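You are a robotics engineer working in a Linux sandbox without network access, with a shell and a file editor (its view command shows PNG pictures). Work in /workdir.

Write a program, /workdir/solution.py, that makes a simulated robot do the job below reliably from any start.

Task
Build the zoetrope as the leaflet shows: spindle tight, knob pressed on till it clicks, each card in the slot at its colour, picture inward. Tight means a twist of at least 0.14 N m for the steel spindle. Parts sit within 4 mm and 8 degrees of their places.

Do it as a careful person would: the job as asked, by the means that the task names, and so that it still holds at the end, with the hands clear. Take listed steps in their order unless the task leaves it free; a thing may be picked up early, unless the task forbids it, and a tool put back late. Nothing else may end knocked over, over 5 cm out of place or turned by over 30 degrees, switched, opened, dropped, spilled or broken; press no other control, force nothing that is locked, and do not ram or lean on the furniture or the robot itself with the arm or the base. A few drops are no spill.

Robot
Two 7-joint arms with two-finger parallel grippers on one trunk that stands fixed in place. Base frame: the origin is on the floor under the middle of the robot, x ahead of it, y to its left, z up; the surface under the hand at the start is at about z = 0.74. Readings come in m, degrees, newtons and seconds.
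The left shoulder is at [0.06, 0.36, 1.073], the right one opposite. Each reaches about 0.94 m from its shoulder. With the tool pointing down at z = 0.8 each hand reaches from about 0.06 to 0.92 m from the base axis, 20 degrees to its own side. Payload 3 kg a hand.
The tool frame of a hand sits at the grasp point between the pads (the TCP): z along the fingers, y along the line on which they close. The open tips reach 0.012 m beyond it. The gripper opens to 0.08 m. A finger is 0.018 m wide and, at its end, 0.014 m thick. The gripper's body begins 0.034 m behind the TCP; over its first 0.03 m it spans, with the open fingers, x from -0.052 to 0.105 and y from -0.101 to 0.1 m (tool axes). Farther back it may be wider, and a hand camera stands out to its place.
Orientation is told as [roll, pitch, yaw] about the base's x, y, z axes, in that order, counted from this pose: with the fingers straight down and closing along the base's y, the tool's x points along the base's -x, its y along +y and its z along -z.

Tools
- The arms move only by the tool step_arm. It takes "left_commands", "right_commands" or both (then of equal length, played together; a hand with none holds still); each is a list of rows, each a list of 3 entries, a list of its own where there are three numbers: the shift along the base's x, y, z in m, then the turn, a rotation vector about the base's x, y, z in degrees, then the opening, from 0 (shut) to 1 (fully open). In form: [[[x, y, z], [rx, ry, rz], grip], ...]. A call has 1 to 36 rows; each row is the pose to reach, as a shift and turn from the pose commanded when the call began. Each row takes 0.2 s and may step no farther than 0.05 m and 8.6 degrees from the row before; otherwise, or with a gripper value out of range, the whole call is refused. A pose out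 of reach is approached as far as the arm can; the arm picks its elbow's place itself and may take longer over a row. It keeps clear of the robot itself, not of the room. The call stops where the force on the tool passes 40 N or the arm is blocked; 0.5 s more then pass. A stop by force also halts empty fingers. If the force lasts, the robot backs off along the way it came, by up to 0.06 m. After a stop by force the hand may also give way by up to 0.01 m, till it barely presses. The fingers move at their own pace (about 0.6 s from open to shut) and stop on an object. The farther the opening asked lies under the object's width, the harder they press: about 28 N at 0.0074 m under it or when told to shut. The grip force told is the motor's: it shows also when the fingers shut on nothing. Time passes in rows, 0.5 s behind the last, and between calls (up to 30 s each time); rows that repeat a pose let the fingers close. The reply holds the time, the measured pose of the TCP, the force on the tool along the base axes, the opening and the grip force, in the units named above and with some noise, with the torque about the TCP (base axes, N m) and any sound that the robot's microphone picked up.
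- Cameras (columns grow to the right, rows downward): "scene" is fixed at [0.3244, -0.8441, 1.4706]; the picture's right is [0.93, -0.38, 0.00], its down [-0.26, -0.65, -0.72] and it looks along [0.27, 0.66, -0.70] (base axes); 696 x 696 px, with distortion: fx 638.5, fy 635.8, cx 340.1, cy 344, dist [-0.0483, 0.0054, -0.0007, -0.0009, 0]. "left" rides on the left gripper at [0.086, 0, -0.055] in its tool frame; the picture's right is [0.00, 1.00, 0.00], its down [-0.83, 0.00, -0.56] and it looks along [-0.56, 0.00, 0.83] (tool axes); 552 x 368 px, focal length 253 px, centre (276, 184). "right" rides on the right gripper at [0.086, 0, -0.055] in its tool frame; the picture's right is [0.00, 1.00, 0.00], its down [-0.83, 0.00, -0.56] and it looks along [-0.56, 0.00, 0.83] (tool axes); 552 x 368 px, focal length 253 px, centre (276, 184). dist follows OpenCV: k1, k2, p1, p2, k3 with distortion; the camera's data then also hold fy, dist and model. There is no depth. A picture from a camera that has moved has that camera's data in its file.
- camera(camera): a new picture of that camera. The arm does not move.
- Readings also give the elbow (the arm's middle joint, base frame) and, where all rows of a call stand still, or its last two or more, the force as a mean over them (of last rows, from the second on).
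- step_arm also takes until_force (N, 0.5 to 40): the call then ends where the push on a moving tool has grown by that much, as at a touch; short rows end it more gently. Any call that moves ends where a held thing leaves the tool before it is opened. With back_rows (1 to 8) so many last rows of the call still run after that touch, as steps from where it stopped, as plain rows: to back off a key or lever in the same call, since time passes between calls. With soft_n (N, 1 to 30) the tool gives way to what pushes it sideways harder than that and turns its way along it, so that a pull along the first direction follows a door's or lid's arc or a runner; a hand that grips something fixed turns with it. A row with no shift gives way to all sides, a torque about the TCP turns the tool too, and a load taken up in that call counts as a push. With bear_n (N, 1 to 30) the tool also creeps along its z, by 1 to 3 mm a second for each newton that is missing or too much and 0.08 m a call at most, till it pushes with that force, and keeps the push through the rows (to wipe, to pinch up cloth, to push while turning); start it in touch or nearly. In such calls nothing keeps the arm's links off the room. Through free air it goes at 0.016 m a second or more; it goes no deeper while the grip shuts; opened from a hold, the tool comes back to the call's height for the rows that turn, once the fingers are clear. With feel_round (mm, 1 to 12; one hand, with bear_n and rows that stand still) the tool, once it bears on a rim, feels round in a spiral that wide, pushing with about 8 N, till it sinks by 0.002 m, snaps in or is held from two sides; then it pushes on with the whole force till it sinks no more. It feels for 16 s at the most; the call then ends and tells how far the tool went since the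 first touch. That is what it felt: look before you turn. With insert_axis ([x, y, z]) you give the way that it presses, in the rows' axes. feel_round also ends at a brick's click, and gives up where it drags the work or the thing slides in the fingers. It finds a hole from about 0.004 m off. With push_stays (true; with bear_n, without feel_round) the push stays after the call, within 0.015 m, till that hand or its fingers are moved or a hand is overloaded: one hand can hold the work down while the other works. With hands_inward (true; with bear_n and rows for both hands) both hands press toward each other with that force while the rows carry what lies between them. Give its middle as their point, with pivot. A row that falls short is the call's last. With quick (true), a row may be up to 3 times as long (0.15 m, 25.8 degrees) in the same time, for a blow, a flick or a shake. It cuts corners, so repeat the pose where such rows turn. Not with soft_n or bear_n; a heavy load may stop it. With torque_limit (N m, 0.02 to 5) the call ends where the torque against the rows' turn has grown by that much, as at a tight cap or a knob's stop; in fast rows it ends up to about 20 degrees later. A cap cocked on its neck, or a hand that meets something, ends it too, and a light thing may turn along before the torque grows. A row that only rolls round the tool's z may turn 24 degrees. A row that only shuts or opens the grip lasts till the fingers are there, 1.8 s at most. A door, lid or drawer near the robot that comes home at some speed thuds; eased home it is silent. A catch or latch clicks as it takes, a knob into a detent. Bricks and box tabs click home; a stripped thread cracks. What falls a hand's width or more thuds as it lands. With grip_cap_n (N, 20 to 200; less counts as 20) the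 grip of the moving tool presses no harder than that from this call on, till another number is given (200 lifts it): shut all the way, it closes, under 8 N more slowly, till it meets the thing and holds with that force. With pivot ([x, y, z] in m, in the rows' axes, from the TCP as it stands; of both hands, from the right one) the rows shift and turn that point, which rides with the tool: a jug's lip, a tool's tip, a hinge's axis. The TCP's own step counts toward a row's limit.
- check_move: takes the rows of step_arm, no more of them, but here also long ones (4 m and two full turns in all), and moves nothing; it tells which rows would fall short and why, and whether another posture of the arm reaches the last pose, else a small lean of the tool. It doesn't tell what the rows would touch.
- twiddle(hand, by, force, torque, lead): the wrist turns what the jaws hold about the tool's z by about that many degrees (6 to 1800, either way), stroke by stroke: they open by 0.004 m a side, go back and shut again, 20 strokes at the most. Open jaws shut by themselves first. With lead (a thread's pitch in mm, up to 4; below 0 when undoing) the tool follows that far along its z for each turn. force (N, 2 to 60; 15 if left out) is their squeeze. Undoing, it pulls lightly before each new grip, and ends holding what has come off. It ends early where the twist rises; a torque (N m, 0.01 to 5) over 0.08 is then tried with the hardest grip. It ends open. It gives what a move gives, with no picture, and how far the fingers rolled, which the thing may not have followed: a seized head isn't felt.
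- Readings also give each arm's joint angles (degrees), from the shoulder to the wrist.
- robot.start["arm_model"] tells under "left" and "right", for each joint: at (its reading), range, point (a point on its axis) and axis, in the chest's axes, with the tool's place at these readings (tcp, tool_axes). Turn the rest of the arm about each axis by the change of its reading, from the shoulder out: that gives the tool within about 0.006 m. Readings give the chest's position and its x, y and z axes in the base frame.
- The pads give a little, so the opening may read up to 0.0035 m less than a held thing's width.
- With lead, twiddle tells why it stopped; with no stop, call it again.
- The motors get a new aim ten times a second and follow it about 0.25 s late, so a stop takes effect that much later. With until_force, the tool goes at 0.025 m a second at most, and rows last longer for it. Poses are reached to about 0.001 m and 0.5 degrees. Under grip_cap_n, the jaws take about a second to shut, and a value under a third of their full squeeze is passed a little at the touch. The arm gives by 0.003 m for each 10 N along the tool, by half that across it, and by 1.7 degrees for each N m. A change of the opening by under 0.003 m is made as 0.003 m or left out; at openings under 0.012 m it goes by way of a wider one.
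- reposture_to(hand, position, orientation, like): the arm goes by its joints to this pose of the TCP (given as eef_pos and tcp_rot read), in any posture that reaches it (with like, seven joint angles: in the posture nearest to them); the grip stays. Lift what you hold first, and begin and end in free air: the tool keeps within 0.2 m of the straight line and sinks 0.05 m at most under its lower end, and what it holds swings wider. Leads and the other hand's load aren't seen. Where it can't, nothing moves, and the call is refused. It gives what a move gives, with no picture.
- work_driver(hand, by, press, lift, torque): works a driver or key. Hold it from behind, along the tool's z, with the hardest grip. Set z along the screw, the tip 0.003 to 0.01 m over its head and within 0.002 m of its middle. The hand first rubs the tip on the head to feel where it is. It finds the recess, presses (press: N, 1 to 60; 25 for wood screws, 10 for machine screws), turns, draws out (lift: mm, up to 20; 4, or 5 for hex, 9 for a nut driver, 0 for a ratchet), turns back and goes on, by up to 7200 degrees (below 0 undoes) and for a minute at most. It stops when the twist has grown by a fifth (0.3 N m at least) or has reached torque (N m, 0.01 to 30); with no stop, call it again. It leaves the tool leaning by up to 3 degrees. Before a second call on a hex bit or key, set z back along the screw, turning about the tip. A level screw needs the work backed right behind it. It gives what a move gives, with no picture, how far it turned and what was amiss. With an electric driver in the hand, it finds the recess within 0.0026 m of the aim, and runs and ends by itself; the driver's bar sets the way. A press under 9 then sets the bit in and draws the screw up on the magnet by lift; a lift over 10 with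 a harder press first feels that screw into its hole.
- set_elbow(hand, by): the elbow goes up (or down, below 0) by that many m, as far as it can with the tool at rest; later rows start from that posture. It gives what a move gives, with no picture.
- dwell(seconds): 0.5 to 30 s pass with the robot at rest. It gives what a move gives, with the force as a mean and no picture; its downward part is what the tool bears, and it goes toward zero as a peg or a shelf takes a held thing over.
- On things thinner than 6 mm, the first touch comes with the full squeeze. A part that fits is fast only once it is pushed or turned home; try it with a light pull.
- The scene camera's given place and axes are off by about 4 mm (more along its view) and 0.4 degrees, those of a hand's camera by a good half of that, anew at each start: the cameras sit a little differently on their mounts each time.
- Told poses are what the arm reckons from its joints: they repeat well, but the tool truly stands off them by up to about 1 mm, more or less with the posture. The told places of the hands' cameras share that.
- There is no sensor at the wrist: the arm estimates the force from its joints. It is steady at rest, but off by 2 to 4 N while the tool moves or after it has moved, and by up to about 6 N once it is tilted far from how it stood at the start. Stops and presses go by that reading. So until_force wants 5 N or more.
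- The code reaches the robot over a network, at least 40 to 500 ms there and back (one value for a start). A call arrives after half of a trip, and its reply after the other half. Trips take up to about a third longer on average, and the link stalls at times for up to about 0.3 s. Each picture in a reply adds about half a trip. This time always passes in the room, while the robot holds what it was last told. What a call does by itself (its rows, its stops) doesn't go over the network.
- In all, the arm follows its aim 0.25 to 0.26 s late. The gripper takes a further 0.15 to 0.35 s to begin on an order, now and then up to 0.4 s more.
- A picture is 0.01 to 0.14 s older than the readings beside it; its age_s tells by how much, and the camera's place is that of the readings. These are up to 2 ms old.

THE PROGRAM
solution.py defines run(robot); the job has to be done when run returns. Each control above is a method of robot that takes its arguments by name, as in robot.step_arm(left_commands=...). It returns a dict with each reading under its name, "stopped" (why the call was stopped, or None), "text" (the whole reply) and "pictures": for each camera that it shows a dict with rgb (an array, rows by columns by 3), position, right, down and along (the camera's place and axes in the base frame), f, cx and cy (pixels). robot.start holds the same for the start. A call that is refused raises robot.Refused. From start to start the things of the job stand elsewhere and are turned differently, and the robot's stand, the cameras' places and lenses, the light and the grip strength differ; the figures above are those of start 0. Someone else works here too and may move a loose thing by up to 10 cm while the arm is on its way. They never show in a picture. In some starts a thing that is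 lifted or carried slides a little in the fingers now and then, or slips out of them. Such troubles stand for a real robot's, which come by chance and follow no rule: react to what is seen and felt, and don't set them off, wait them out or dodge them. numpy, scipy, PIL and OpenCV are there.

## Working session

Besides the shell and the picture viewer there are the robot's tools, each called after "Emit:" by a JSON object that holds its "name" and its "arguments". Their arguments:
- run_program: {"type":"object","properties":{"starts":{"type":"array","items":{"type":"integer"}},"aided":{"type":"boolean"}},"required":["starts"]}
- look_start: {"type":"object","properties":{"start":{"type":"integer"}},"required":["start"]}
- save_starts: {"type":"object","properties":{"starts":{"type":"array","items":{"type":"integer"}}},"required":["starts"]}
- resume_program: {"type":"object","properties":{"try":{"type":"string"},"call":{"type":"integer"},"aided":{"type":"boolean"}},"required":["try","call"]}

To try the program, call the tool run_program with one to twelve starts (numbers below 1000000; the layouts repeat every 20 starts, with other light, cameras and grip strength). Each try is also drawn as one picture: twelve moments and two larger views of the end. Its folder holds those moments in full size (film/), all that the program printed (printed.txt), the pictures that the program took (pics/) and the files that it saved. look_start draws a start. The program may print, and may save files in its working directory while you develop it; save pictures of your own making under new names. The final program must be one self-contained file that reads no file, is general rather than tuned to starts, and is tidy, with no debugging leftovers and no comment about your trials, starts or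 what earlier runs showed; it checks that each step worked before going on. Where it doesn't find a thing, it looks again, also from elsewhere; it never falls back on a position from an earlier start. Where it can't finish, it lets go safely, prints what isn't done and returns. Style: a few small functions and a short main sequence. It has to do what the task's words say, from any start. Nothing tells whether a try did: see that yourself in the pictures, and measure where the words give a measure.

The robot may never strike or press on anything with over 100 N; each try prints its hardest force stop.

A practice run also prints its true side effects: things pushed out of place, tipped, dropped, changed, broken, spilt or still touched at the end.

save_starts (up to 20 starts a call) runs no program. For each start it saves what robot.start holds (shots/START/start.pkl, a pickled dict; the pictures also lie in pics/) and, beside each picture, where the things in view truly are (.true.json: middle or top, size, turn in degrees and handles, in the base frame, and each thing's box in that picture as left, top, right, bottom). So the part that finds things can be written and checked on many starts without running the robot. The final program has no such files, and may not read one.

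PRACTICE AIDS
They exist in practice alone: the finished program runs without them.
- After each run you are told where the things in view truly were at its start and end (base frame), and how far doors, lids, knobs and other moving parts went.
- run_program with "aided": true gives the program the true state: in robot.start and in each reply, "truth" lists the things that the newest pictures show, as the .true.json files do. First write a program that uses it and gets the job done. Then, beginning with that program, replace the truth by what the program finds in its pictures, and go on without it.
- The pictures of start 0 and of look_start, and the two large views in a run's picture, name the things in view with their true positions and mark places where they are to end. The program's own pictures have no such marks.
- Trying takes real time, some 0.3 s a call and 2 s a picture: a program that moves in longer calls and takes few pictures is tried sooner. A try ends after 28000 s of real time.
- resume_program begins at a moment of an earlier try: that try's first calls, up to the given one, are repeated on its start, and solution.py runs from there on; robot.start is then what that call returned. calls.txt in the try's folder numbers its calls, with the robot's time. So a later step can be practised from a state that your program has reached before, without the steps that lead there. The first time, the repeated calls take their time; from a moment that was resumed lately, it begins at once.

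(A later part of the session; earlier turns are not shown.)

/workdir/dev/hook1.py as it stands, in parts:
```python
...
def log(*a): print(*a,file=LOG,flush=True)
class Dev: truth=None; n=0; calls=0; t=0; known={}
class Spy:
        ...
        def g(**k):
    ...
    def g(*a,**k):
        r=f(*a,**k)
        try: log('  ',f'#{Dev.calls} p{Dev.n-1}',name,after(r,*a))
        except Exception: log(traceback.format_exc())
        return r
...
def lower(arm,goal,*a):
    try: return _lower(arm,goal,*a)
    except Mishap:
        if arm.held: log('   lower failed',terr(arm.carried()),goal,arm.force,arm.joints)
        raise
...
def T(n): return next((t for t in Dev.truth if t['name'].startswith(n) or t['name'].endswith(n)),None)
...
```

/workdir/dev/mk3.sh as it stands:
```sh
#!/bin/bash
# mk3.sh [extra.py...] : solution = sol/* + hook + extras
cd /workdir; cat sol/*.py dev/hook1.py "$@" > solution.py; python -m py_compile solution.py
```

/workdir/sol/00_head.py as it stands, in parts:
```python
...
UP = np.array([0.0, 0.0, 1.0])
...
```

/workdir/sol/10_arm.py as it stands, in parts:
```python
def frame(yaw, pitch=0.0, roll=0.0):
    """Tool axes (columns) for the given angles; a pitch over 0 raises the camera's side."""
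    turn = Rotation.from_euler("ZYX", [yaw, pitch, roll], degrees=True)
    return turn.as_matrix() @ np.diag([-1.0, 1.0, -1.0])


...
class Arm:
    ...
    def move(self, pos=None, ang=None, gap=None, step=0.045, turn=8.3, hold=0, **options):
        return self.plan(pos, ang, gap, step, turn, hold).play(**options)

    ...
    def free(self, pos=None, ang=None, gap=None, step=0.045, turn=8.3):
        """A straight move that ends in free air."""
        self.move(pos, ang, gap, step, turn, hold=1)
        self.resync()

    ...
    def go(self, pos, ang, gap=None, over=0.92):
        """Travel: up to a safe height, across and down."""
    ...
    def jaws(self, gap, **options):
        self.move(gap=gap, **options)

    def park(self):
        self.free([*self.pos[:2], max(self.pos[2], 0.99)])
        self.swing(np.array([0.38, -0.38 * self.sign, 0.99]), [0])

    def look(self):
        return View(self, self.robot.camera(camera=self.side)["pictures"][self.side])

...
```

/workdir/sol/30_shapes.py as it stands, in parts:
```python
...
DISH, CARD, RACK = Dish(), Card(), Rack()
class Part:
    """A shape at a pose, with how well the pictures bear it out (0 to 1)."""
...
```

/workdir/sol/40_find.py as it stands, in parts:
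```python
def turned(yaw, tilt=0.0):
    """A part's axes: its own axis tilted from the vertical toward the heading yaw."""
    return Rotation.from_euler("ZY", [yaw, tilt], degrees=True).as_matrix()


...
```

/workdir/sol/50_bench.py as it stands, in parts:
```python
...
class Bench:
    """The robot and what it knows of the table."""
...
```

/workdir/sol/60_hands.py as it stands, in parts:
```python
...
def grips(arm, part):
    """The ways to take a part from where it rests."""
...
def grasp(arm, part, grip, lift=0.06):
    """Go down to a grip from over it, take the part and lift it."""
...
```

```bash
cd /workdir; cat dev/topdown.py dev/ed.py; ls runs | tail -30; grep -h SLIDE runs/03[01]*/log.txt | head -50
```

```text
import pickle,sys,numpy as np,cv2,json
def top(s,z=.74,res=.004):
    st=pickle.load(open(f'/workdir/shots/{s}/start.pkl','rb')); p=st['pictures']['scene']
    xs=np.arange(1.15,0.0,-res); ys=np.arange(.95,-.85,-res); X,Y=np.meshgrid(xs,ys,indexing='ij'); P=np.dstack([X,Y,0*X+z])-p['position']
    R=np.array([p['right'],p['down'],p['along']]); L=P@R.T; u=L[...,0]/L[...,2]; v=L[...,1]/L[...,2]; r2=u*u+v*v; k=p.get('dist',[0]*5); d=1+k[0]*r2+k[1]*r2*r2
    im=cv2.remap(np.ascontiguousarray(p['rgb'][...,::-1]),np.float32(p['f']*u*d+p['cx']),np.float32(p.get('fy',p['f'])*v*d+p['cy']),cv2.INTER_LINEAR)
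    for x in (.3,.4): im[int((1.15-x)/res),::4]=(0,255,0)
    for y in (-.5,0,.5): im[::4,int((.95-y)/res)]=(0,255,0)
    cv2.putText(im,str(s),(3,15),0,.6,(0,255,255),2); return im
ims=[top(s) for s in map(int,sys.argv[1:])]
cv2.imwrite('/workdir/v/top.png',np.vstack([np.hstack(ims[i:i+3]) for i in range(0,len(ims),3)]))
import re
def sub(f,a,b):
    f='/workdir/'+f; s=open(f).read(); assert s.count(a)==1,(f,a,s.count(a)); open(f,'w').write(s.replace(a,b))
def put(f,name,text):
    """replace top-level def (text may be '' to delete or hold several defs)"""
    f='/workdir/'+f; s=open(f).read()
    m=re.search(r'^def '+name+r'\(.*?(?=^\S|\Z)',s,re.S|re.M); assert m,name
    t=text.strip('\n'); tail='\n' if m.end()==len(s) else '\n\n\n'
    s=s[:m.start()]+(t+tail if t else '')+s[m.end():]; open(f,'w').write(s.rstrip('\n')+'\n')
023_start1
024_start8
025_start0
025_start10
025_start11
025_start12
025_start13
025_start14
025_start2
025_start3
025_start5
025_start6
025_start7
025_start9
026_start7
027_start2
028_start7
029_start15
029_start16
030_start15
030_start16
031_start1
031_start10
031_start17
031_start18
031_start19
031_start4
031_start7
031_start9
032_start1
      SLIDE 81 steel sp [-85.3 221.9 162.2] tilt 36 z 0.9948 free go
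      SLIDE 124 steel sp [  15.5 -100.8  231.2] tilt 79 z 1.0212 free go
```

```bash
cd /workdir; grep -n -A14 "== blue" runs/031_start1/log.txt | cut -c1-220 | head -40; grep -h "!!" runs/031*/log.txt | cut -c1-120 | awk '{$2="";print}' | sort | uniq -c; ls shots; python dev/topdown.py 0 1 2 3 4 5
```

```text
108:== blue #340 t593.7 real790
109-   pic unrack card [0.5167 0.3616 0.83  ] s0.70 err[ 0.9 -0.4  0. ] tilt2 82
110-   #345 p77 shut_on card [0.5191 0.3612 0.83  ] s0.00 err[ 0.1 -0.8 -0. ] tilt0 w0.0018 ang[-89.   0.   0.] held[ 0.3 -0.  -5.9]
111-      text 348 ['heard: thud'] thud
112-      STOP 348 stopped in row 16 (left hand): the held thing left the tool; the commanded pose is now the measured one
113-!! #348 blue: the left arm stopped in row 16 (left hand): the held thing left the tool; the commanded pose is now the measured one
114-   pic check_card card [0.6421 0.0552 0.887 ] s0.41 err[36.2 16.8  0.2] tilt2 11
115-!! #354 blue: the blue card is not in its slot
116-   #362 p85 survey_cards whi0 bro4 bla7 pur8 pin9 gre11 rack [0.6175 0.3634 0.758 ] 0.80
117-!! #362 blue: the blue card is not to be found
118-!! #368 blue: the blue card is not in its slot
119-   #376 p92 survey_cards whi0 bro4 bla7 pur8 pin9 gre11 rack [0.6172 0.3636 0.758 ] 0.81
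120-!! #376 blue: the blue card is not to be found
121-!! #382 blue: the blue card is not in its slot
122-   #390 p99 survey_cards whi0 bro4 bla7 pur8 pin9 gre11 rack [0.6173 0.3639 0.758 ] 0.79
      1 !!  Not done: blue, purple, grey
      7 !!  The zoetrope is built.
      1 !!  black: the black card is not in its slot
      1 !!  black: the left arm stopped in row 4 (left hand): the held thing left the tool; the commanded pose is now the me
      7 !!  blue: the blue card is not in its slot
      5 !!  blue: the blue card is not to be found
      1 !!  blue: the left arm stopped in row 16 (left hand): the held thing left the tool; the commanded pose is now the me
      1 !!  blue: the left arm stopped in row 6 (left hand): the held thing left the tool; the commanded pose is now the mea
      1 !!  foot: the foot is no longer where it was
      6 !!  grey: the grey card is not in its slot
      5 !!  grey: the grey card is not to be found
      1 !!  grey: the left arm stopped in row 15 (left hand): the held thing left the tool; the commanded pose is now the me
      1 !!  purple: the left arm stopped in row 15 (left hand): the held thing left the tool; the commanded pose is now the
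      6 !!  purple: the purple card is not in its slot
      5 !!  purple: the purple card is not to be found
      1 !!  red: the left arm stopped in row 6 (left hand): the held thing left the tool; the commanded pose is now the meas
      1 !!  red: the red card is not in its slot
      1 !!  ring: the ring is no longer where it was
      1 !!  ring: the ring is not in its place
      1 !!  spindle: the right arm stopped in row 20 (right hand): the held thing left the tool; the commanded pose is now t
      1 !!  spindle: the right arm stopped in row 6 (right hand): the held thing left the tool; the commanded pose is now the
      2 !!  spindle: the spindle is not in its place
0
1
10
11
12
13
14
15
16
17
18
19
2
3
4
5
6
7
8
9
```

View /workdir/v/top.png

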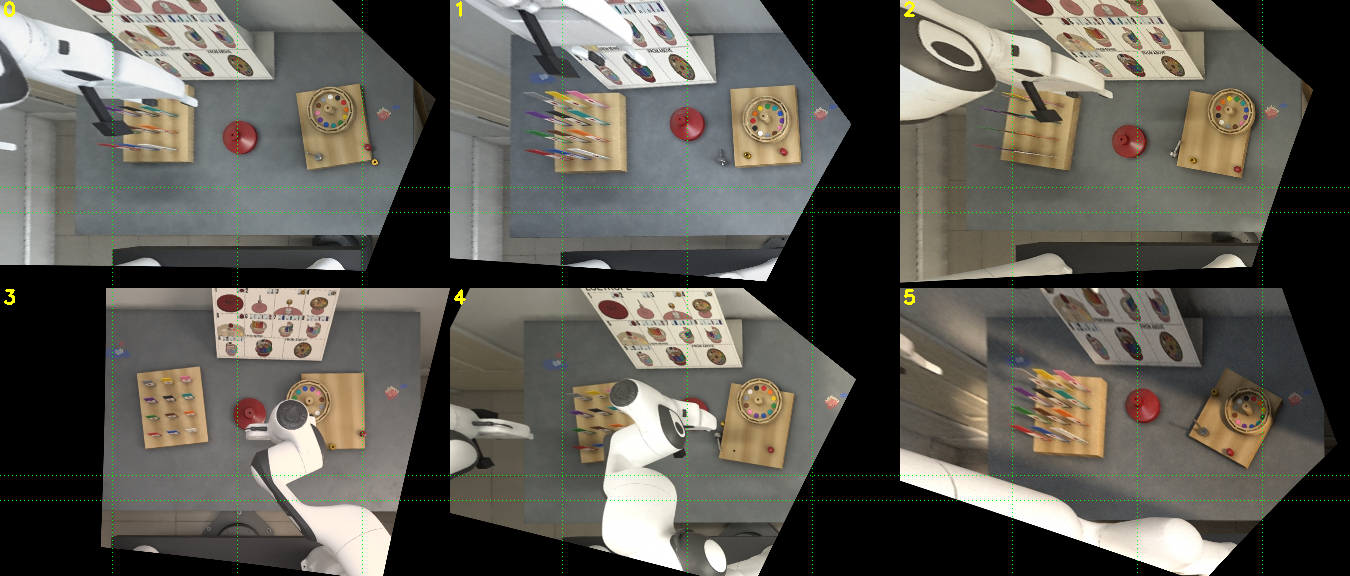

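```bash
cd /workdir; cat > dev/x3.py <<'EOF'
def _run(robot):
    b=Bench(robot); Dev.bench=b; a=b.left
    b.right.park(); a.park()
    def chk(pos,ang):
        r=robot.check_move(left_commands=[[list(np.array(pos)-a.pos),list(Rotation.from_matrix(frame(*ang)@a.rot.T).as_rotvec(degrees=True)),0.3]])
        t=r['text'].replace('\n',' ')
        return 'other' if 'another posture of the arm reaches' in t.lower() or 'reposture' in t else t[:150]
    for x in (.35,.45,.55):
      for y in (.57,.67,.77):
        log('H',x,y,[(h,chk([x,y,.741],[h+90,0,-90])[:40]) for h in (-30,-45,-60,-75,-90)])
        log('H+',x,y,[(h,chk([x,y,.741],[h-90,0,90])[:40]) for h in (-30,-45,-60,-75,-90)])
      log('V',x,[(y,chk([x,y,.753],[-30])[:40]) for y in (.3,.4,.5,.6,.7,.77)])
    log(robot.check_move(left_commands=[[[0.1,.3,-.25],[-90,0,0],0.3]])['text'])
EOF
dev/mk3.sh dev/x3.py
```

```text
(no output)
```

Emit:
{"name": "run_program", "arguments": {"starts": [1], "aided": true}}

```text
start 1: the program ran to its end; ended at 16 s after 113 calls; force stops 0; side effects: none; picture: runs/033_start1/film.png
truly, at the start (base frame, m): zoetrope foot middle [0.659, -0.01, 0.757], turned -41.0 degrees; brass bearing ring middle [0.525, -0.258, 0.763], turned -75.0 degrees; red zoetrope card middle [0.516, 0.434, 0.788], turned -89.0 degrees; orange zoetrope card middle [0.585, 0.291, 0.788], turned -89.0 degrees; yellow zoetrope card middle [0.715, 0.366, 0.788], turned -89.0 degrees; green zoetrope card middle [0.582, 0.435, 0.788], turned -89.0 degrees; teal zoetrope card middle [0.651, 0.293, 0.788], turned -89.0 degrees; blue zoetrope card middle [0.517, 0.362, 0.788], turned -89.0 degrees; purple zoetrope card middle [0.648, 0.437, 0.788], turned -89.0 degrees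; pink zoetrope card middle [0.717, 0.294, 0.788], turned -89.0 degrees; brown zoetrope card middle [0.583, 0.363, 0.788], turned -89.0 degrees; grey zoetrope card middle [0.714, 0.438, 0.788], turned -89.0 degrees; white zoetrope card middle [0.519, 0.29, 0.788], turned -89.0 degrees; black zoetrope card middle [0.649, 0.365, 0.788], turned -89.0 degrees; slotted zoetrope dish middle [0.657, -0.335, 0.773], turned 0.0 degrees; steel spindle middle [0.526, -0.148, 0.751], turned -24.0 degrees
truly, at the end (base frame, m): zoetrope foot middle [0.659, -0.01, 0.757], turned -41.0 degrees; brass bearing ring middle [0.525, -0.258, 0.763], turned -75.0 degrees; red zoetrope card middle [0.516, 0.434, 0.788], turned -89.0 degrees; orange zoetrope card middle [0.585, 0.291, 0.788], turned -89.0 degrees; yellow zoetrope card middle [0.715, 0.366, 0.788], turned -89.0 degrees; green zoetrope card middle [0.582, 0.435, 0.788], turned -89.0 degrees; teal zoetrope card middle [0.651, 0.293, 0.788], turned -89.0 degrees; blue zoetrope card middle [0.517, 0.362, 0.788], turned -89.0 degrees; purple zoetrope card middle [0.648, 0.437, 0.788], turned -89.0 degrees; pink zoetrope card middle [0.717, 0.294, 0.788], turned -89.0 degrees; brown zoetrope card middle [0.583, 0.363, 0.788], turned -89.0 degrees; grey zoetrope card middle [0.714, 0.438, 0.788], turned -89.0 degrees; white zoetrope card middle [0.519, 0.29, 0.788], turned -89.0 degrees; black zoetrope card middle [0.649, 0.365, 0.788], turned -89.0 degrees; slotted zoetrope dish middle [0.657, -0.335, 0.773], turned 0.0 degrees; steel spindle middle [0.526, -0.148, 0.751], turned -24.0 degrees
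```

```bash
cd /workdir; grep -v swing runs/033_start1/log.txt | cut -c1-420 | sed 's/np.float64//g' | head -40; head -5 runs/032_start1/log.txt | cut -c1-600; grep "H 0.5" runs/032_start1/log.txt
```

```text
H 0.35 0.57 [(-30, 'every row is in reach'), (-45, 'every row is in reach'), (-60, 'every row is in reach'), (-75, 'every row is in reach'), (-90, 'every row is in reach')]
H+ 0.35 0.57 [(-30, 'other'), (-45, 'other'), (-60, 'other'), (-75, 'other'), (-90, 'other')]
H 0.35 0.67 [(-30, 'every row is in reach'), (-45, 'every row is in reach'), (-60, 'every row is in reach'), (-75, 'every row is in reach'), (-90, 'every row is in reach')]
H+ 0.35 0.67 [(-30, 'other'), (-45, 'other'), (-60, 'other'), (-75, 'other'), (-90, 'other')]
H 0.35 0.77 [(-30, 'every row is in reach'), (-45, 'every row is in reach'), (-60, 'every row is in reach'), (-75, 'every row is in reach'), (-90, 'every row is in reach')]
H+ 0.35 0.77 [(-30, 'other'), (-45, 'other'), (-60, 'other'), (-75, 'other'), (-90, 'other')]
V 0.35 [(0.3, 'every row is in reach'), (0.4, 'every row is in reach'), (0.5, 'every row is in reach'), (0.6, 'every row is in reach'), (0.7, 'every row is in reach'), (0.77, 'every row is in reach')]
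H 0.45 0.57 [(-30, 'every row is in reach'), (-45, 'every row is in reach'), (-60, 'every row is in reach'), (-75, 'every row is in reach'), (-90, 'every row is in reach')]
H+ 0.45 0.57 [(-30, 'other'), (-45, 'other'), (-60, 'other'), (-75, 'other'), (-90, 'every row is in reach')]
H 0.45 0.67 [(-30, 'every row is in reach'), (-45, 'every row is in reach'), (-60, 'every row is in reach'), (-75, 'every row is in reach'), (-90, 'every row is in reach')]
H+ 0.45 0.67 [(-30, 'other'), (-45, 'other'), (-60, 'other'), (-75, 'every row is in reach'), (-90, 'other')]
H 0.45 0.77 [(-30, 'every row is in reach'), (-45, 'every row is in reach'), (-60, 'every row is in reach'), (-75, 'every row is in reach'), (-90, 'left hand would fall short: row 1 (row 1')]
H+ 0.45 0.77 [(-30, 'other'), (-45, 'other'), (-60, 'other'), (-75, 'left hand would fall short: row 1 (row 1'), (-90, 'left hand would fall short: row 1 (row 1')]
V 0.45 [(0.3, 'every row is in reach'), (0.4, 'every row is in reach'), (0.5, 'every row is in reach'), (0.6, 'every row is in reach'), (0.7, 'every row is in reach'), (0.77, 'every row is in reach')]
H 0.55 0.57 [(-30, 'every row is in reach'), (-45, 'every row is in reach'), (-60, 'every row is in reach'), (-75, 'every row is in reach'), (-90, 'every row is in reach')]
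H+ 0.55 0.57 [(-30, 'other'), (-45, 'other'), (-60, 'other'), (-75, 'other'), (-90, 'other')]
H 0.55 0.67 [(-30, 'every row is in reach'), (-45, 'every row is in reach'), (-60, 'every row is in reach'), (-75, 'every row is in reach'), (-90, 'left hand would fall short: row 1 (row 1')]
H+ 0.55 0.67 [(-30, 'other'), (-45, 'other'), (-60, 'other'), (-75, 'other'), (-90, 'left hand would fall short: row 1 (row 1')]
H 0.55 0.77 [(-30, 'every row is in reach'), (-45, 'every row is in reach'), (-60, 'every row is in reach'), (-75, 'left hand would fall short: row 1 (row 1'), (-90, 'left hand would fall short: row 1 (row 1')]
H+ 0.55 0.77 [(-30, 'other'), (-45, 'left hand would fall short: row 1 (row 1'), (-60, 'left hand would fall short: row 1 (row 1'), (-75, 'left hand would fall short: row 1 (row 1'), (-90, 'left hand would fall short: row 1 (row 1')]
V 0.55 [(0.3, 'every row is in reach'), (0.4, 'every row is in reach'), (0.5, 'every row is in reach'), (0.6, 'every row is in reach'), (0.7, 'every row is in reach'), (0.77, 'every row is in reach')]
every row is in reach
end 5.6 113 66.5272445678711
      swing 2 r [ 0.38 -0.38  0.99] [ -3 -36   0 165   0  50  -3] park
      swing 4 l [0.38 0.38 0.99] [ -4 -36   0 165   0  50  -4] park
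left hand would fall short: row 1 (row 1: the arm would meet the robot's body; short by 0.017 m and 0.0 degrees; another posture of the arm reaches the last pose)
left hand would fall short: row 1 (row 1: joint 2, 4 at its end (1 is at the shoulder); short by 0.385 m and 0.0 degrees; no clear posture reaches the last pose from here)
H 0 0 left hand would fall short: row 1 (row 1: joint 4 at its end (1 is at the shoulder); short by 0.418 m and 102.0 degrees; no clear posture reaches the last pose from here)
H 0.5 0 left hand would fall short: row 1 (row 1: joint 4 at its end (1 is at the shoulder); short by 0.275 m and 98.0 degrees; no clear posture reaches the last pose from here)
H 0.5 -30 left hand would fall short: row 1 (row 1: joint 4 at its end (1 is at the shoulder); short by 0.255 m and 79.0 degrees; no clear posture reaches the last pose from here; it does with the tool turned by [0.0, 0.0, -30.0] degrees about the base axes)
H 0.5 -45 left hand would fall short: row 1 (row 1: joint 4 at its end (1 is at the shoulder); short by 0.218 m and 63.0 degrees; no clear posture reaches the last pose from here; it does with the tool turned by [0.0, 0.0, -15.0] degrees about the base axes)
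H 0.5 -60 left hand would fall short: row 1 (row 1: the arm would meet the robot's body; short by 0.018 m and 5.0 degrees; another posture of the arm reaches the last pose)
```

```bash
cd /workdir; cat dev/x1.py; echo ----; cat dev/x2.py; ls dev; ls runs/031_start1/*.st; sed -n 345,352p runs/031_start1/calls.txt | cut -c1-150
```

```text
def T(n): return next((t for t in Dev.truth if t['name'].startswith(n) or t['name'].endswith(n)),None)
def st(a,tag): log(tag,a.side[0],'t',Dev.t,a.tcp,np.array(a.reply[a.side+'_tcp_rot']),a.joints.round(),'w',a.width,'F',a.force)
def tc(n): t=T(n); return t and (t['centre'],t['yaw'],t['tilt'],t['size'])
def _run(robot):
    b=Dev.bench=Bench(robot); L,R=b.left,b.right
    def tr(f,*a):
        try: f(*a)
        except (Mishap,robot.Refused) as e: log('ERR',repr(e)[:300])
    L.park(); st(L,'park'); R.park(); st(R,'park')
    m=np.array([.57,-.27,.765])
    for y in (-26,44): R.look_at(m,y,-10,.19); st(R,'look')
    tr(R.unwind); st(R,'unwound'); log(R.reply['text'][:600])
    for g,t,sign in ((R,L,1),(L,R,-1)):
        for giving,taking in (((0,0,0),(-90*sign,-102,0)),((180*sign,0,0),None),((0,0,90*sign),(90*sign,90,0))):
            tr(g.swing,np.array([.5,-.02*sign,1.04]),giving); st(g,'give')
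            if taking:
                way=frame(*taking)[:,2]; p=np.array([.5,0.02*sign,1.025])
                tr(t.swing,p-.11*way,taking); st(t,'take'); tr(t.free,p-.02*way); st(t,'take2'); tr(t.free,p-.11*way)
                tr(t.swing,np.array([.42,.38*sign,1.04]),[0]); st(t,'back')
        tr(g.swing,np.array([.42,-.38*sign,1.04]),[0]); st(g,'back')
    L.go(np.array([.5,.3,.98]),[0]); L.look()
    t=T('red zoe'); c=Part(CARD,np.r_[t['centre'][:2],.83],turned(t['yaw']+90)); g=grips(L,c)[0]
    L.go(g.pos+.05*UP,g.ang,g.gap); grasp(L,c,g)
    L.go(np.array([.45,.1,.86]),(90,30,0)); L.go(np.array([.45,.1,.83]),(90,0,25)); L.jaws(.05); L.held=None
    L.go(np.array([.42,.1,.95]),[0],.08); L.look(); log(tc('red zoe'))
    t=T('red zoe'); p=np.array(t['centre']); log(t)
    # drag test
    yaw=wrapped(t['yaw'],0); yaw=yaw-180*round(yaw/180)
    L.go(np.r_[p[:2],.77],[yaw],.025); L.look(); L.touch(np.r_[p[:2],.748],5); st(L,'touch')
    L.move(L.pos+[0,.08,0],step=.01,bear_n=4); st(L,'drag'); log(tc('red zoe'))
    L.move(ang=[yaw+40],turn=4,bear_n=4); st(L,'turn'); log(tc('red zoe'))
    L.pos=L.tcp; L.free(L.tcp+.05*UP); L.look(); log(tc('red zoe'))
    t=T('red zoe'); p=np.array(t['centre'])
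    yaw=t['yaw']+90; yaw=yaw-180*round(yaw/180)
    L.go(np.r_[p[:2],.77],[yaw],.05); L.look(); L.touch(np.r_[p[:2],.746],5); st(L,'touch'); L.move(L.pos+.0005*UP)
    L.jaws(0.0,grip_cap_n=20); st(L,'pinch'); log(L.reply['left_grasp_force'],tc('red zoe'))
    tr(L.free,L.pos+.03*UP); st(L,'lift'); log(tc('red zoe')); L.look()
    L.jaws(0.0,grip_cap_n=200); st(L,'hard'); log(L.reply['left_grasp_force'],tc('red zoe')); L.look()
    L.touch(L.pos-.035*UP,5); L.jaws(.06); L.free(L.pos+.1*UP); L.look(); log(T('red zoe'))
----
def _run(robot):
    b=Bench(robot)
    if Dev.start==7:
        arm=b.use(b.right)
        arm.go(b.foot.pos * [1, 1, 0] + 0.9 * UP, [arm.easy_yaw(b.foot.pos) + 100], 0.048)
        collar = watch_base(b, arm.look()) + 0.7915 * UP
        yaw=arm.easy_yaw(collar)+135
        arm.go(collar - 0.05 * frame(yaw, 55)[:, 2], (yaw, 55), over=0.9)
        for k in range(12):
            cap=22 if k<6 else 30 if k<9 else 40
            arm.free(collar, (yaw, 55), step=0.012); t0=arm.torque[2]
            arm.jaws(0.0, grip_cap_n=cap); t1=arm.torque[2]; g=arm.reply['right_grasp_force']
            arm.plan(collar - 0.005 * UP, step=0.002).move(ang=(yaw - 45, 55), turn=4, hold=2); t2=arm.torque[2]; F=arm.force
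            arm.move(gap=0.048, hold=2)
            log(k,'grip',g,'Tz',t0,t1,t2,arm.torque[2],'d',round(t2-arm.torque[2],2),'F',F,tc('spindle'),tc('foot'))
        arm.free(collar - 0.05 * frame(yaw, 55)[:, 2])
    else:
        arm=b.use(b.left); fetch_card(b,arm,'red')
        yaw_at = lambda slot: wrapped(heading(slot.rot[:, 0]) - 90 * np.sign(arm.held.rot[1, 0]), arm.easy_yaw(slot.pos))
        slot = slot_of(b.dish, 'red'); carry(arm, slot.pos + 0.035 * UP, yaw_at(slot), over=0.98)
        for r,t in ((0,0),(0,0),(1,0),(-1,0),(1.6,0),(-1.6,0),(0,1.5),(0,-1.5),(0,0)):
            carry(arm, slot.pos + 0.035 * UP, yaw_at(slot)); watch_base(b, arm.look()); slot = slot_of(b.dish, 'red')
            goal=slot.at([r/1000,t/1000,0]); carry(arm, goal+.021*UP, yaw_at(slot)); arm.free(arm.pos + (goal - arm.carried().pos) * [1, 1, 0])
            above = lambda: arm.carried().pos[2] - goal[2]
            o=[arm.force]
            for force in (6,6,10):
                if above()>.002: s=arm.touch(arm.pos-above()*UP,force); o+=[s,round(above()*1000,1),arm.force]
            log('off',r,t,o,tc('dish'),tc('red'))
            arm.free(arm.pos+.025*UP,step=.008)
        lower(arm,slot.pos,yaw_at(slot),.9,.008); release(arm,.012,.05); log(tc('red'))
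base.py
cal0.py
cal1.py
chk1.py
e1.py
e10.py
e11.py
e12.py
e13.py
e2.py
e3.py
e4.py
e5.py
e6.py
e7.py
e8.py
e9.py
ed.py
hook0.py
hook1.py
lay.py
lg.sh
mk.sh
mk2.sh
mk3.sh
off.py
old_10_arm.py
prof.py
sheet.py
t1.py
t10.py
t2.py
t3.py
t4.py
t5.py
t6.py
t7.py
t8.py
t9.py
topdown.py
vis0.py
x1.py
x2.py
x3.py
runs/031_start1/state_0.st
runs/031_start1/state_155.st
runs/031_start1/state_175.st
runs/031_start1/state_198.st
runs/031_start1/state_218.st
runs/031_start1/state_24.st
runs/031_start1/state_242.st
runs/031_start1/state_252.st
runs/031_start1/state_26.st
runs/031_start1/state_271.st
runs/031_start1/state_288.st
runs/031_start1/state_306.st
runs/031_start1/state_323.st
runs/031_start1/state_340.st
runs/031_start1/state_38.st
runs/031_start1/state_426.st
runs/031_start1/state_514.st
runs/031_start1/state_52.st
runs/031_start1/state_530.st
runs/031_start1/state_546.st
runs/031_start1/state_630.st
runs/031_start1/state_646.st
runs/031_start1/state_91.st
345 603.8 s step_arm
346 605.6 s step_arm
347 605.7 s camera
348 609.4 s step_arm
349 611.4 s step_arm
350 611.5 s camera
351 614.4 s step_arm
352 614.5 s camera
```

```bash
cd /workdir; cat > dev/x4.py <<'EOF'
def _run(robot):
    b=Dev.bench=Bench(robot); L,R=b.left,b.right
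    R.park(); L.park()
    L.go(np.array([.5,.3,.98]),[0]); L.look()
    t=T('red zoe'); c=Part(CARD,np.r_[t['centre'][:2],.83],turned(t['yaw']+90)); g=grips(L,c)[0]
    L.go(g.pos+.05*UP,g.ang,g.gap); grasp(L,c,g)
    L.go(np.array([.42,.05,.86]),(90,0,0)); L.go(np.array([.42,.05,.83]),(90,0,25)); L.jaws(.05); L.held=None
    L.go(np.array([.42,.1,.95]),[0],.08); L.look(); log(T('red zoe'))
    for pitch,roll,gap,F,d in ((0,0,0,4,1),(0,0,0,12,-1),(35,0,0,4,1),(35,0,0,12,-1),(-15,0,0,6,1),(35,0,.02,6,-1),(10,0,.02,6,1),(35,0,0,6,0)):
        p=np.array(T('red zoe')['centre']); ax=frame(0,pitch,roll)
        tip=min([ax@[x,0,.012] for x in (-.009,.009)],key=lambda v:v[2]) if pitch else -.012*UP
        at=np.r_[p[:2],.742]-tip
        L.go(at+.01*UP,(0,pitch,roll),gap,over=.8)
        f0=L.force[2]
        for k in range(40):
            L.move(L.pos-.0007*UP*(3 if k<2 else 1),hold=1)
            if L.force[2]-f0>F: break
        z=L.tcp[2]-at[2]; f=L.force[2]-f0
        way=np.array([0,.04*d,0]) if d else np.array([-.04,0,0])
        L.move(L.pos+way,step=.005,hold=1)
        q=np.array(T('red zoe')['centre']); log(pitch,roll,gap,'z',round(z*1000,1),'F',round(f,1),L.force,'way',way*1000,'card',((q-p)*1000).round(1),T('red zoe')['yaw'])
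        L.free(L.pos+.03*UP)
EOF
dev/mk3.sh dev/x4.py
```

```text
(no output)
```

Emit:
{"name": "run_program", "arguments": {"starts": [0], "aided": true}}

```text
start 0: the program ran to its end; ended at 219 s after 154 calls; force stops 0; side effects: none; picture: runs/034_start0/film.png
truly, at the start (base frame, m): zoetrope foot middle [0.605, -0.019, 0.757], turned -18.0 degrees; brass bearing ring middle [0.508, -0.55, 0.745], turned 93.0 degrees; red zoetrope card middle [0.552, 0.372, 0.788], turned -90.0 degrees; orange zoetrope card middle [0.617, 0.228, 0.788], turned -90.0 degrees; yellow zoetrope card middle [0.749, 0.3, 0.788], turned -90.0 degrees; green zoetrope card middle [0.618, 0.372, 0.788], turned -90.0 degrees; teal zoetrope card middle [0.683, 0.228, 0.788], turned -90.0 degrees; blue zoetrope card middle [0.551, 0.3, 0.788], turned -90.0 degrees; purple zoetrope card middle [0.684, 0.372, 0.788], turned -90.0 degrees; pink zoetrope card middle [0.749, 0.228, 0.788], turned -90.0 degrees; brown zoetrope card middle [0.617, 0.3, 0.788], turned -90.0 degrees; grey zoetrope card middle [0.75, 0.372, 0.788], turned -90.0 degrees; white zoetrope card middle [0.551, 0.228, 0.788], turned -90.0 degrees; black zoetrope card middle [0.683, 0.3, 0.788], turned -90.0 degrees; slotted zoetrope dish middle [0.7, -0.391, 0.773], turned -143.0 degrees; steel spindle middle [0.523, -0.341, 0.786], turned -81.0 degrees
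truly, at the end (base frame, m): zoetrope foot middle [0.605, -0.019, 0.757], turned -18.0 degrees; brass bearing ring middle [0.508, -0.55, 0.745], turned 93.0 degrees; red zoetrope card middle [0.395, 0.065, 0.741], turned 90.0 degrees; orange zoetrope card middle [0.617, 0.228, 0.788], turned -90.0 degrees; yellow zoetrope card middle [0.749, 0.3, 0.788], turned -90.0 degrees; green zoetrope card middle [0.618, 0.372, 0.788], turned -90.0 degrees; teal zoetrope card middle [0.683, 0.228, 0.788], turned -90.0 degrees; blue zoetrope card middle [0.551, 0.3, 0.788], turned -90.0 degrees; purple zoetrope card middle [0.684, 0.372, 0.788], turned -90.0 degrees; pink zoetrope card middle [0.749, 0.228, 0.788], turned -90.0 degrees; brown zoetrope card middle [0.617, 0.3, 0.788], turned -90.0 degrees; grey zoetrope card middle [0.75, 0.372, 0.788], turned -90.0 degrees; white zoetrope card middle [0.551, 0.228, 0.788], turned -90.0 degrees; black zoetrope card middle [0.683, 0.3, 0.788], turned -90.0 degrees; slotted zoetrope dish middle [0.7, -0.391, 0.773], turned -143.0 degrees; steel spindle middle [0.523, -0.341, 0.786], turned -81.0 degrees
```

```bash
cd /workdir; grep -v swing runs/034_start0/log.txt | cut -c1-420 | head -40
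```

```text
   #10 p0 shut_on card [0.552 0.372 0.83 ] s0.00 err[ 0.  0. -0.] tilt1 w0.0019 ang[-90.   0.   0.] held[-0.  -0.  -5.7]
      SLIDE 15 red zoet [ -1.5 -39.7  44.5] tilt 90 z 0.8305 jaws _run
{'name': 'red zoetrope card', 'centre': [0.422, 0.052, 0.741], 'size': [0.036, 0.002, 0.084], 'yaw': 91.0, 'tilt': 90, 'foot_top_z': [0.74, 0.742]}
0 0 0 z 0.7 F 6.5 [ 0.3 -4.2  3.9] way [ 0. 40.  0.] card [ 2. 30.  0.] 91.0
0 0 0 z 0.5 F 13.5 [ 2.   5.6 14.8] way [  0. -40.   0.] card [  2. -38.   0.] 91.0
35 0 0 z 0.3 F 5.8 [ 0.8 -2.5  5.9] way [ 0. 40.  0.] card [ 1. 34.  0.] 91.0
35 0 0 z 0.1 F 13.0 [ 0.3  6.2 11.7] way [  0. -40.   0.] card [  3. -39.   0.] 91.0
-15 0 0 z 0.6 F 7.9 [-0.1 -2.9  5.1] way [ 0. 40.  0.] card [ 1. 32.  0.] 90.0
35 0 0.02 z 0.4 F 6.2 [1.9 2.7 4.5] way [  0. -40.   0.] card [  0. -35.   0.] 90.0
10 0 0.02 z 0.5 F 6.6 [ 0.5 -3.3  4.5] way [ 0. 40.  0.] card [ 2. 28.  0.] 90.0
35 0 0 z 0.6 F 7.6 [4.7 0.7 6.8] way [-40.   0.   0.] card [-34.  -1.   0.] 90.0
end 218.6 154 252.72747898101807
```

```bash
cd /workdir; cat > dev/x4.py <<'EOF'
def _run(robot):
    b=Dev.bench=Bench(robot); L,R=b.left,b.right
    R.park(); L.park()
    L.go(np.array([.5,.3,.98]),[0]); L.look()
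    t=T('red zoe'); c=Part(CARD,np.r_[t['centre'][:2],.83],turned(t['yaw']+90)); g=grips(L,c)[0]
    L.go(g.pos+.05*UP,g.ang,g.gap); grasp(L,c,g)
    L.go(np.array([.38,.05,.86]),(90,0,0)); L.go(np.array([.38,.05,.83]),(90,0,25)); L.jaws(.05); L.held=None
    L.go(np.array([.38,.1,.95]),[0],.08); L.look(); log(T('red zoe'))
    for pitch,gap,depth,d,step,turn,bear in ((0,0,.004,.15,.01,0,0),(0,.03,.005,-.15,.02,0,0),(35,0,.004,.15,.02,0,0),(0,.03,.005,0,.01,90,0),(0,.03,.005,-.15,.01,-90,0),(0,.03,.003,.15,.02,0,14),(0,.03,.003,0,.02,90,14)):
        t=T('red zoe'); p=np.array(t['centre']); yaw=t['yaw']; yaw=yaw-180*round(yaw/180); ax=frame(yaw,pitch,0)
        tip=min([ax@[x,0,.012] for x in (-.009,.009)],key=lambda v:v[2]) if pitch else -.012*UP
        at=np.r_[p[:2],.742]-tip
        L.go(at+.004*UP,(yaw,pitch,0),gap,over=.8)
        f0=L.force[2]
        L.move(at-depth*UP,step=.0015,hold=2)
        z=L.tcp[2]-at[2]; f=L.force[2]-f0
        way=np.array([0,d,0])
        L.move(L.pos+way,(yaw+turn,pitch,0),step=step,turn=5,hold=1,**({'bear_n':bear} if bear else {}))
        q=np.array(T('red zoe')['centre']); log(pitch,gap,depth,'step',step,'bear',bear,'z',round(z*1000,1),'F',round(f,1),L.force,'way',way*1000,turn,'card',((q-p)*1000).round(1),t['yaw'],T('red zoe')['yaw'])
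        L.pos=L.tcp if bear else L.pos
        L.free(L.pos+.03*UP); L.look()
EOF
dev/mk3.sh dev/x4.py
```

```text
(no output)
```

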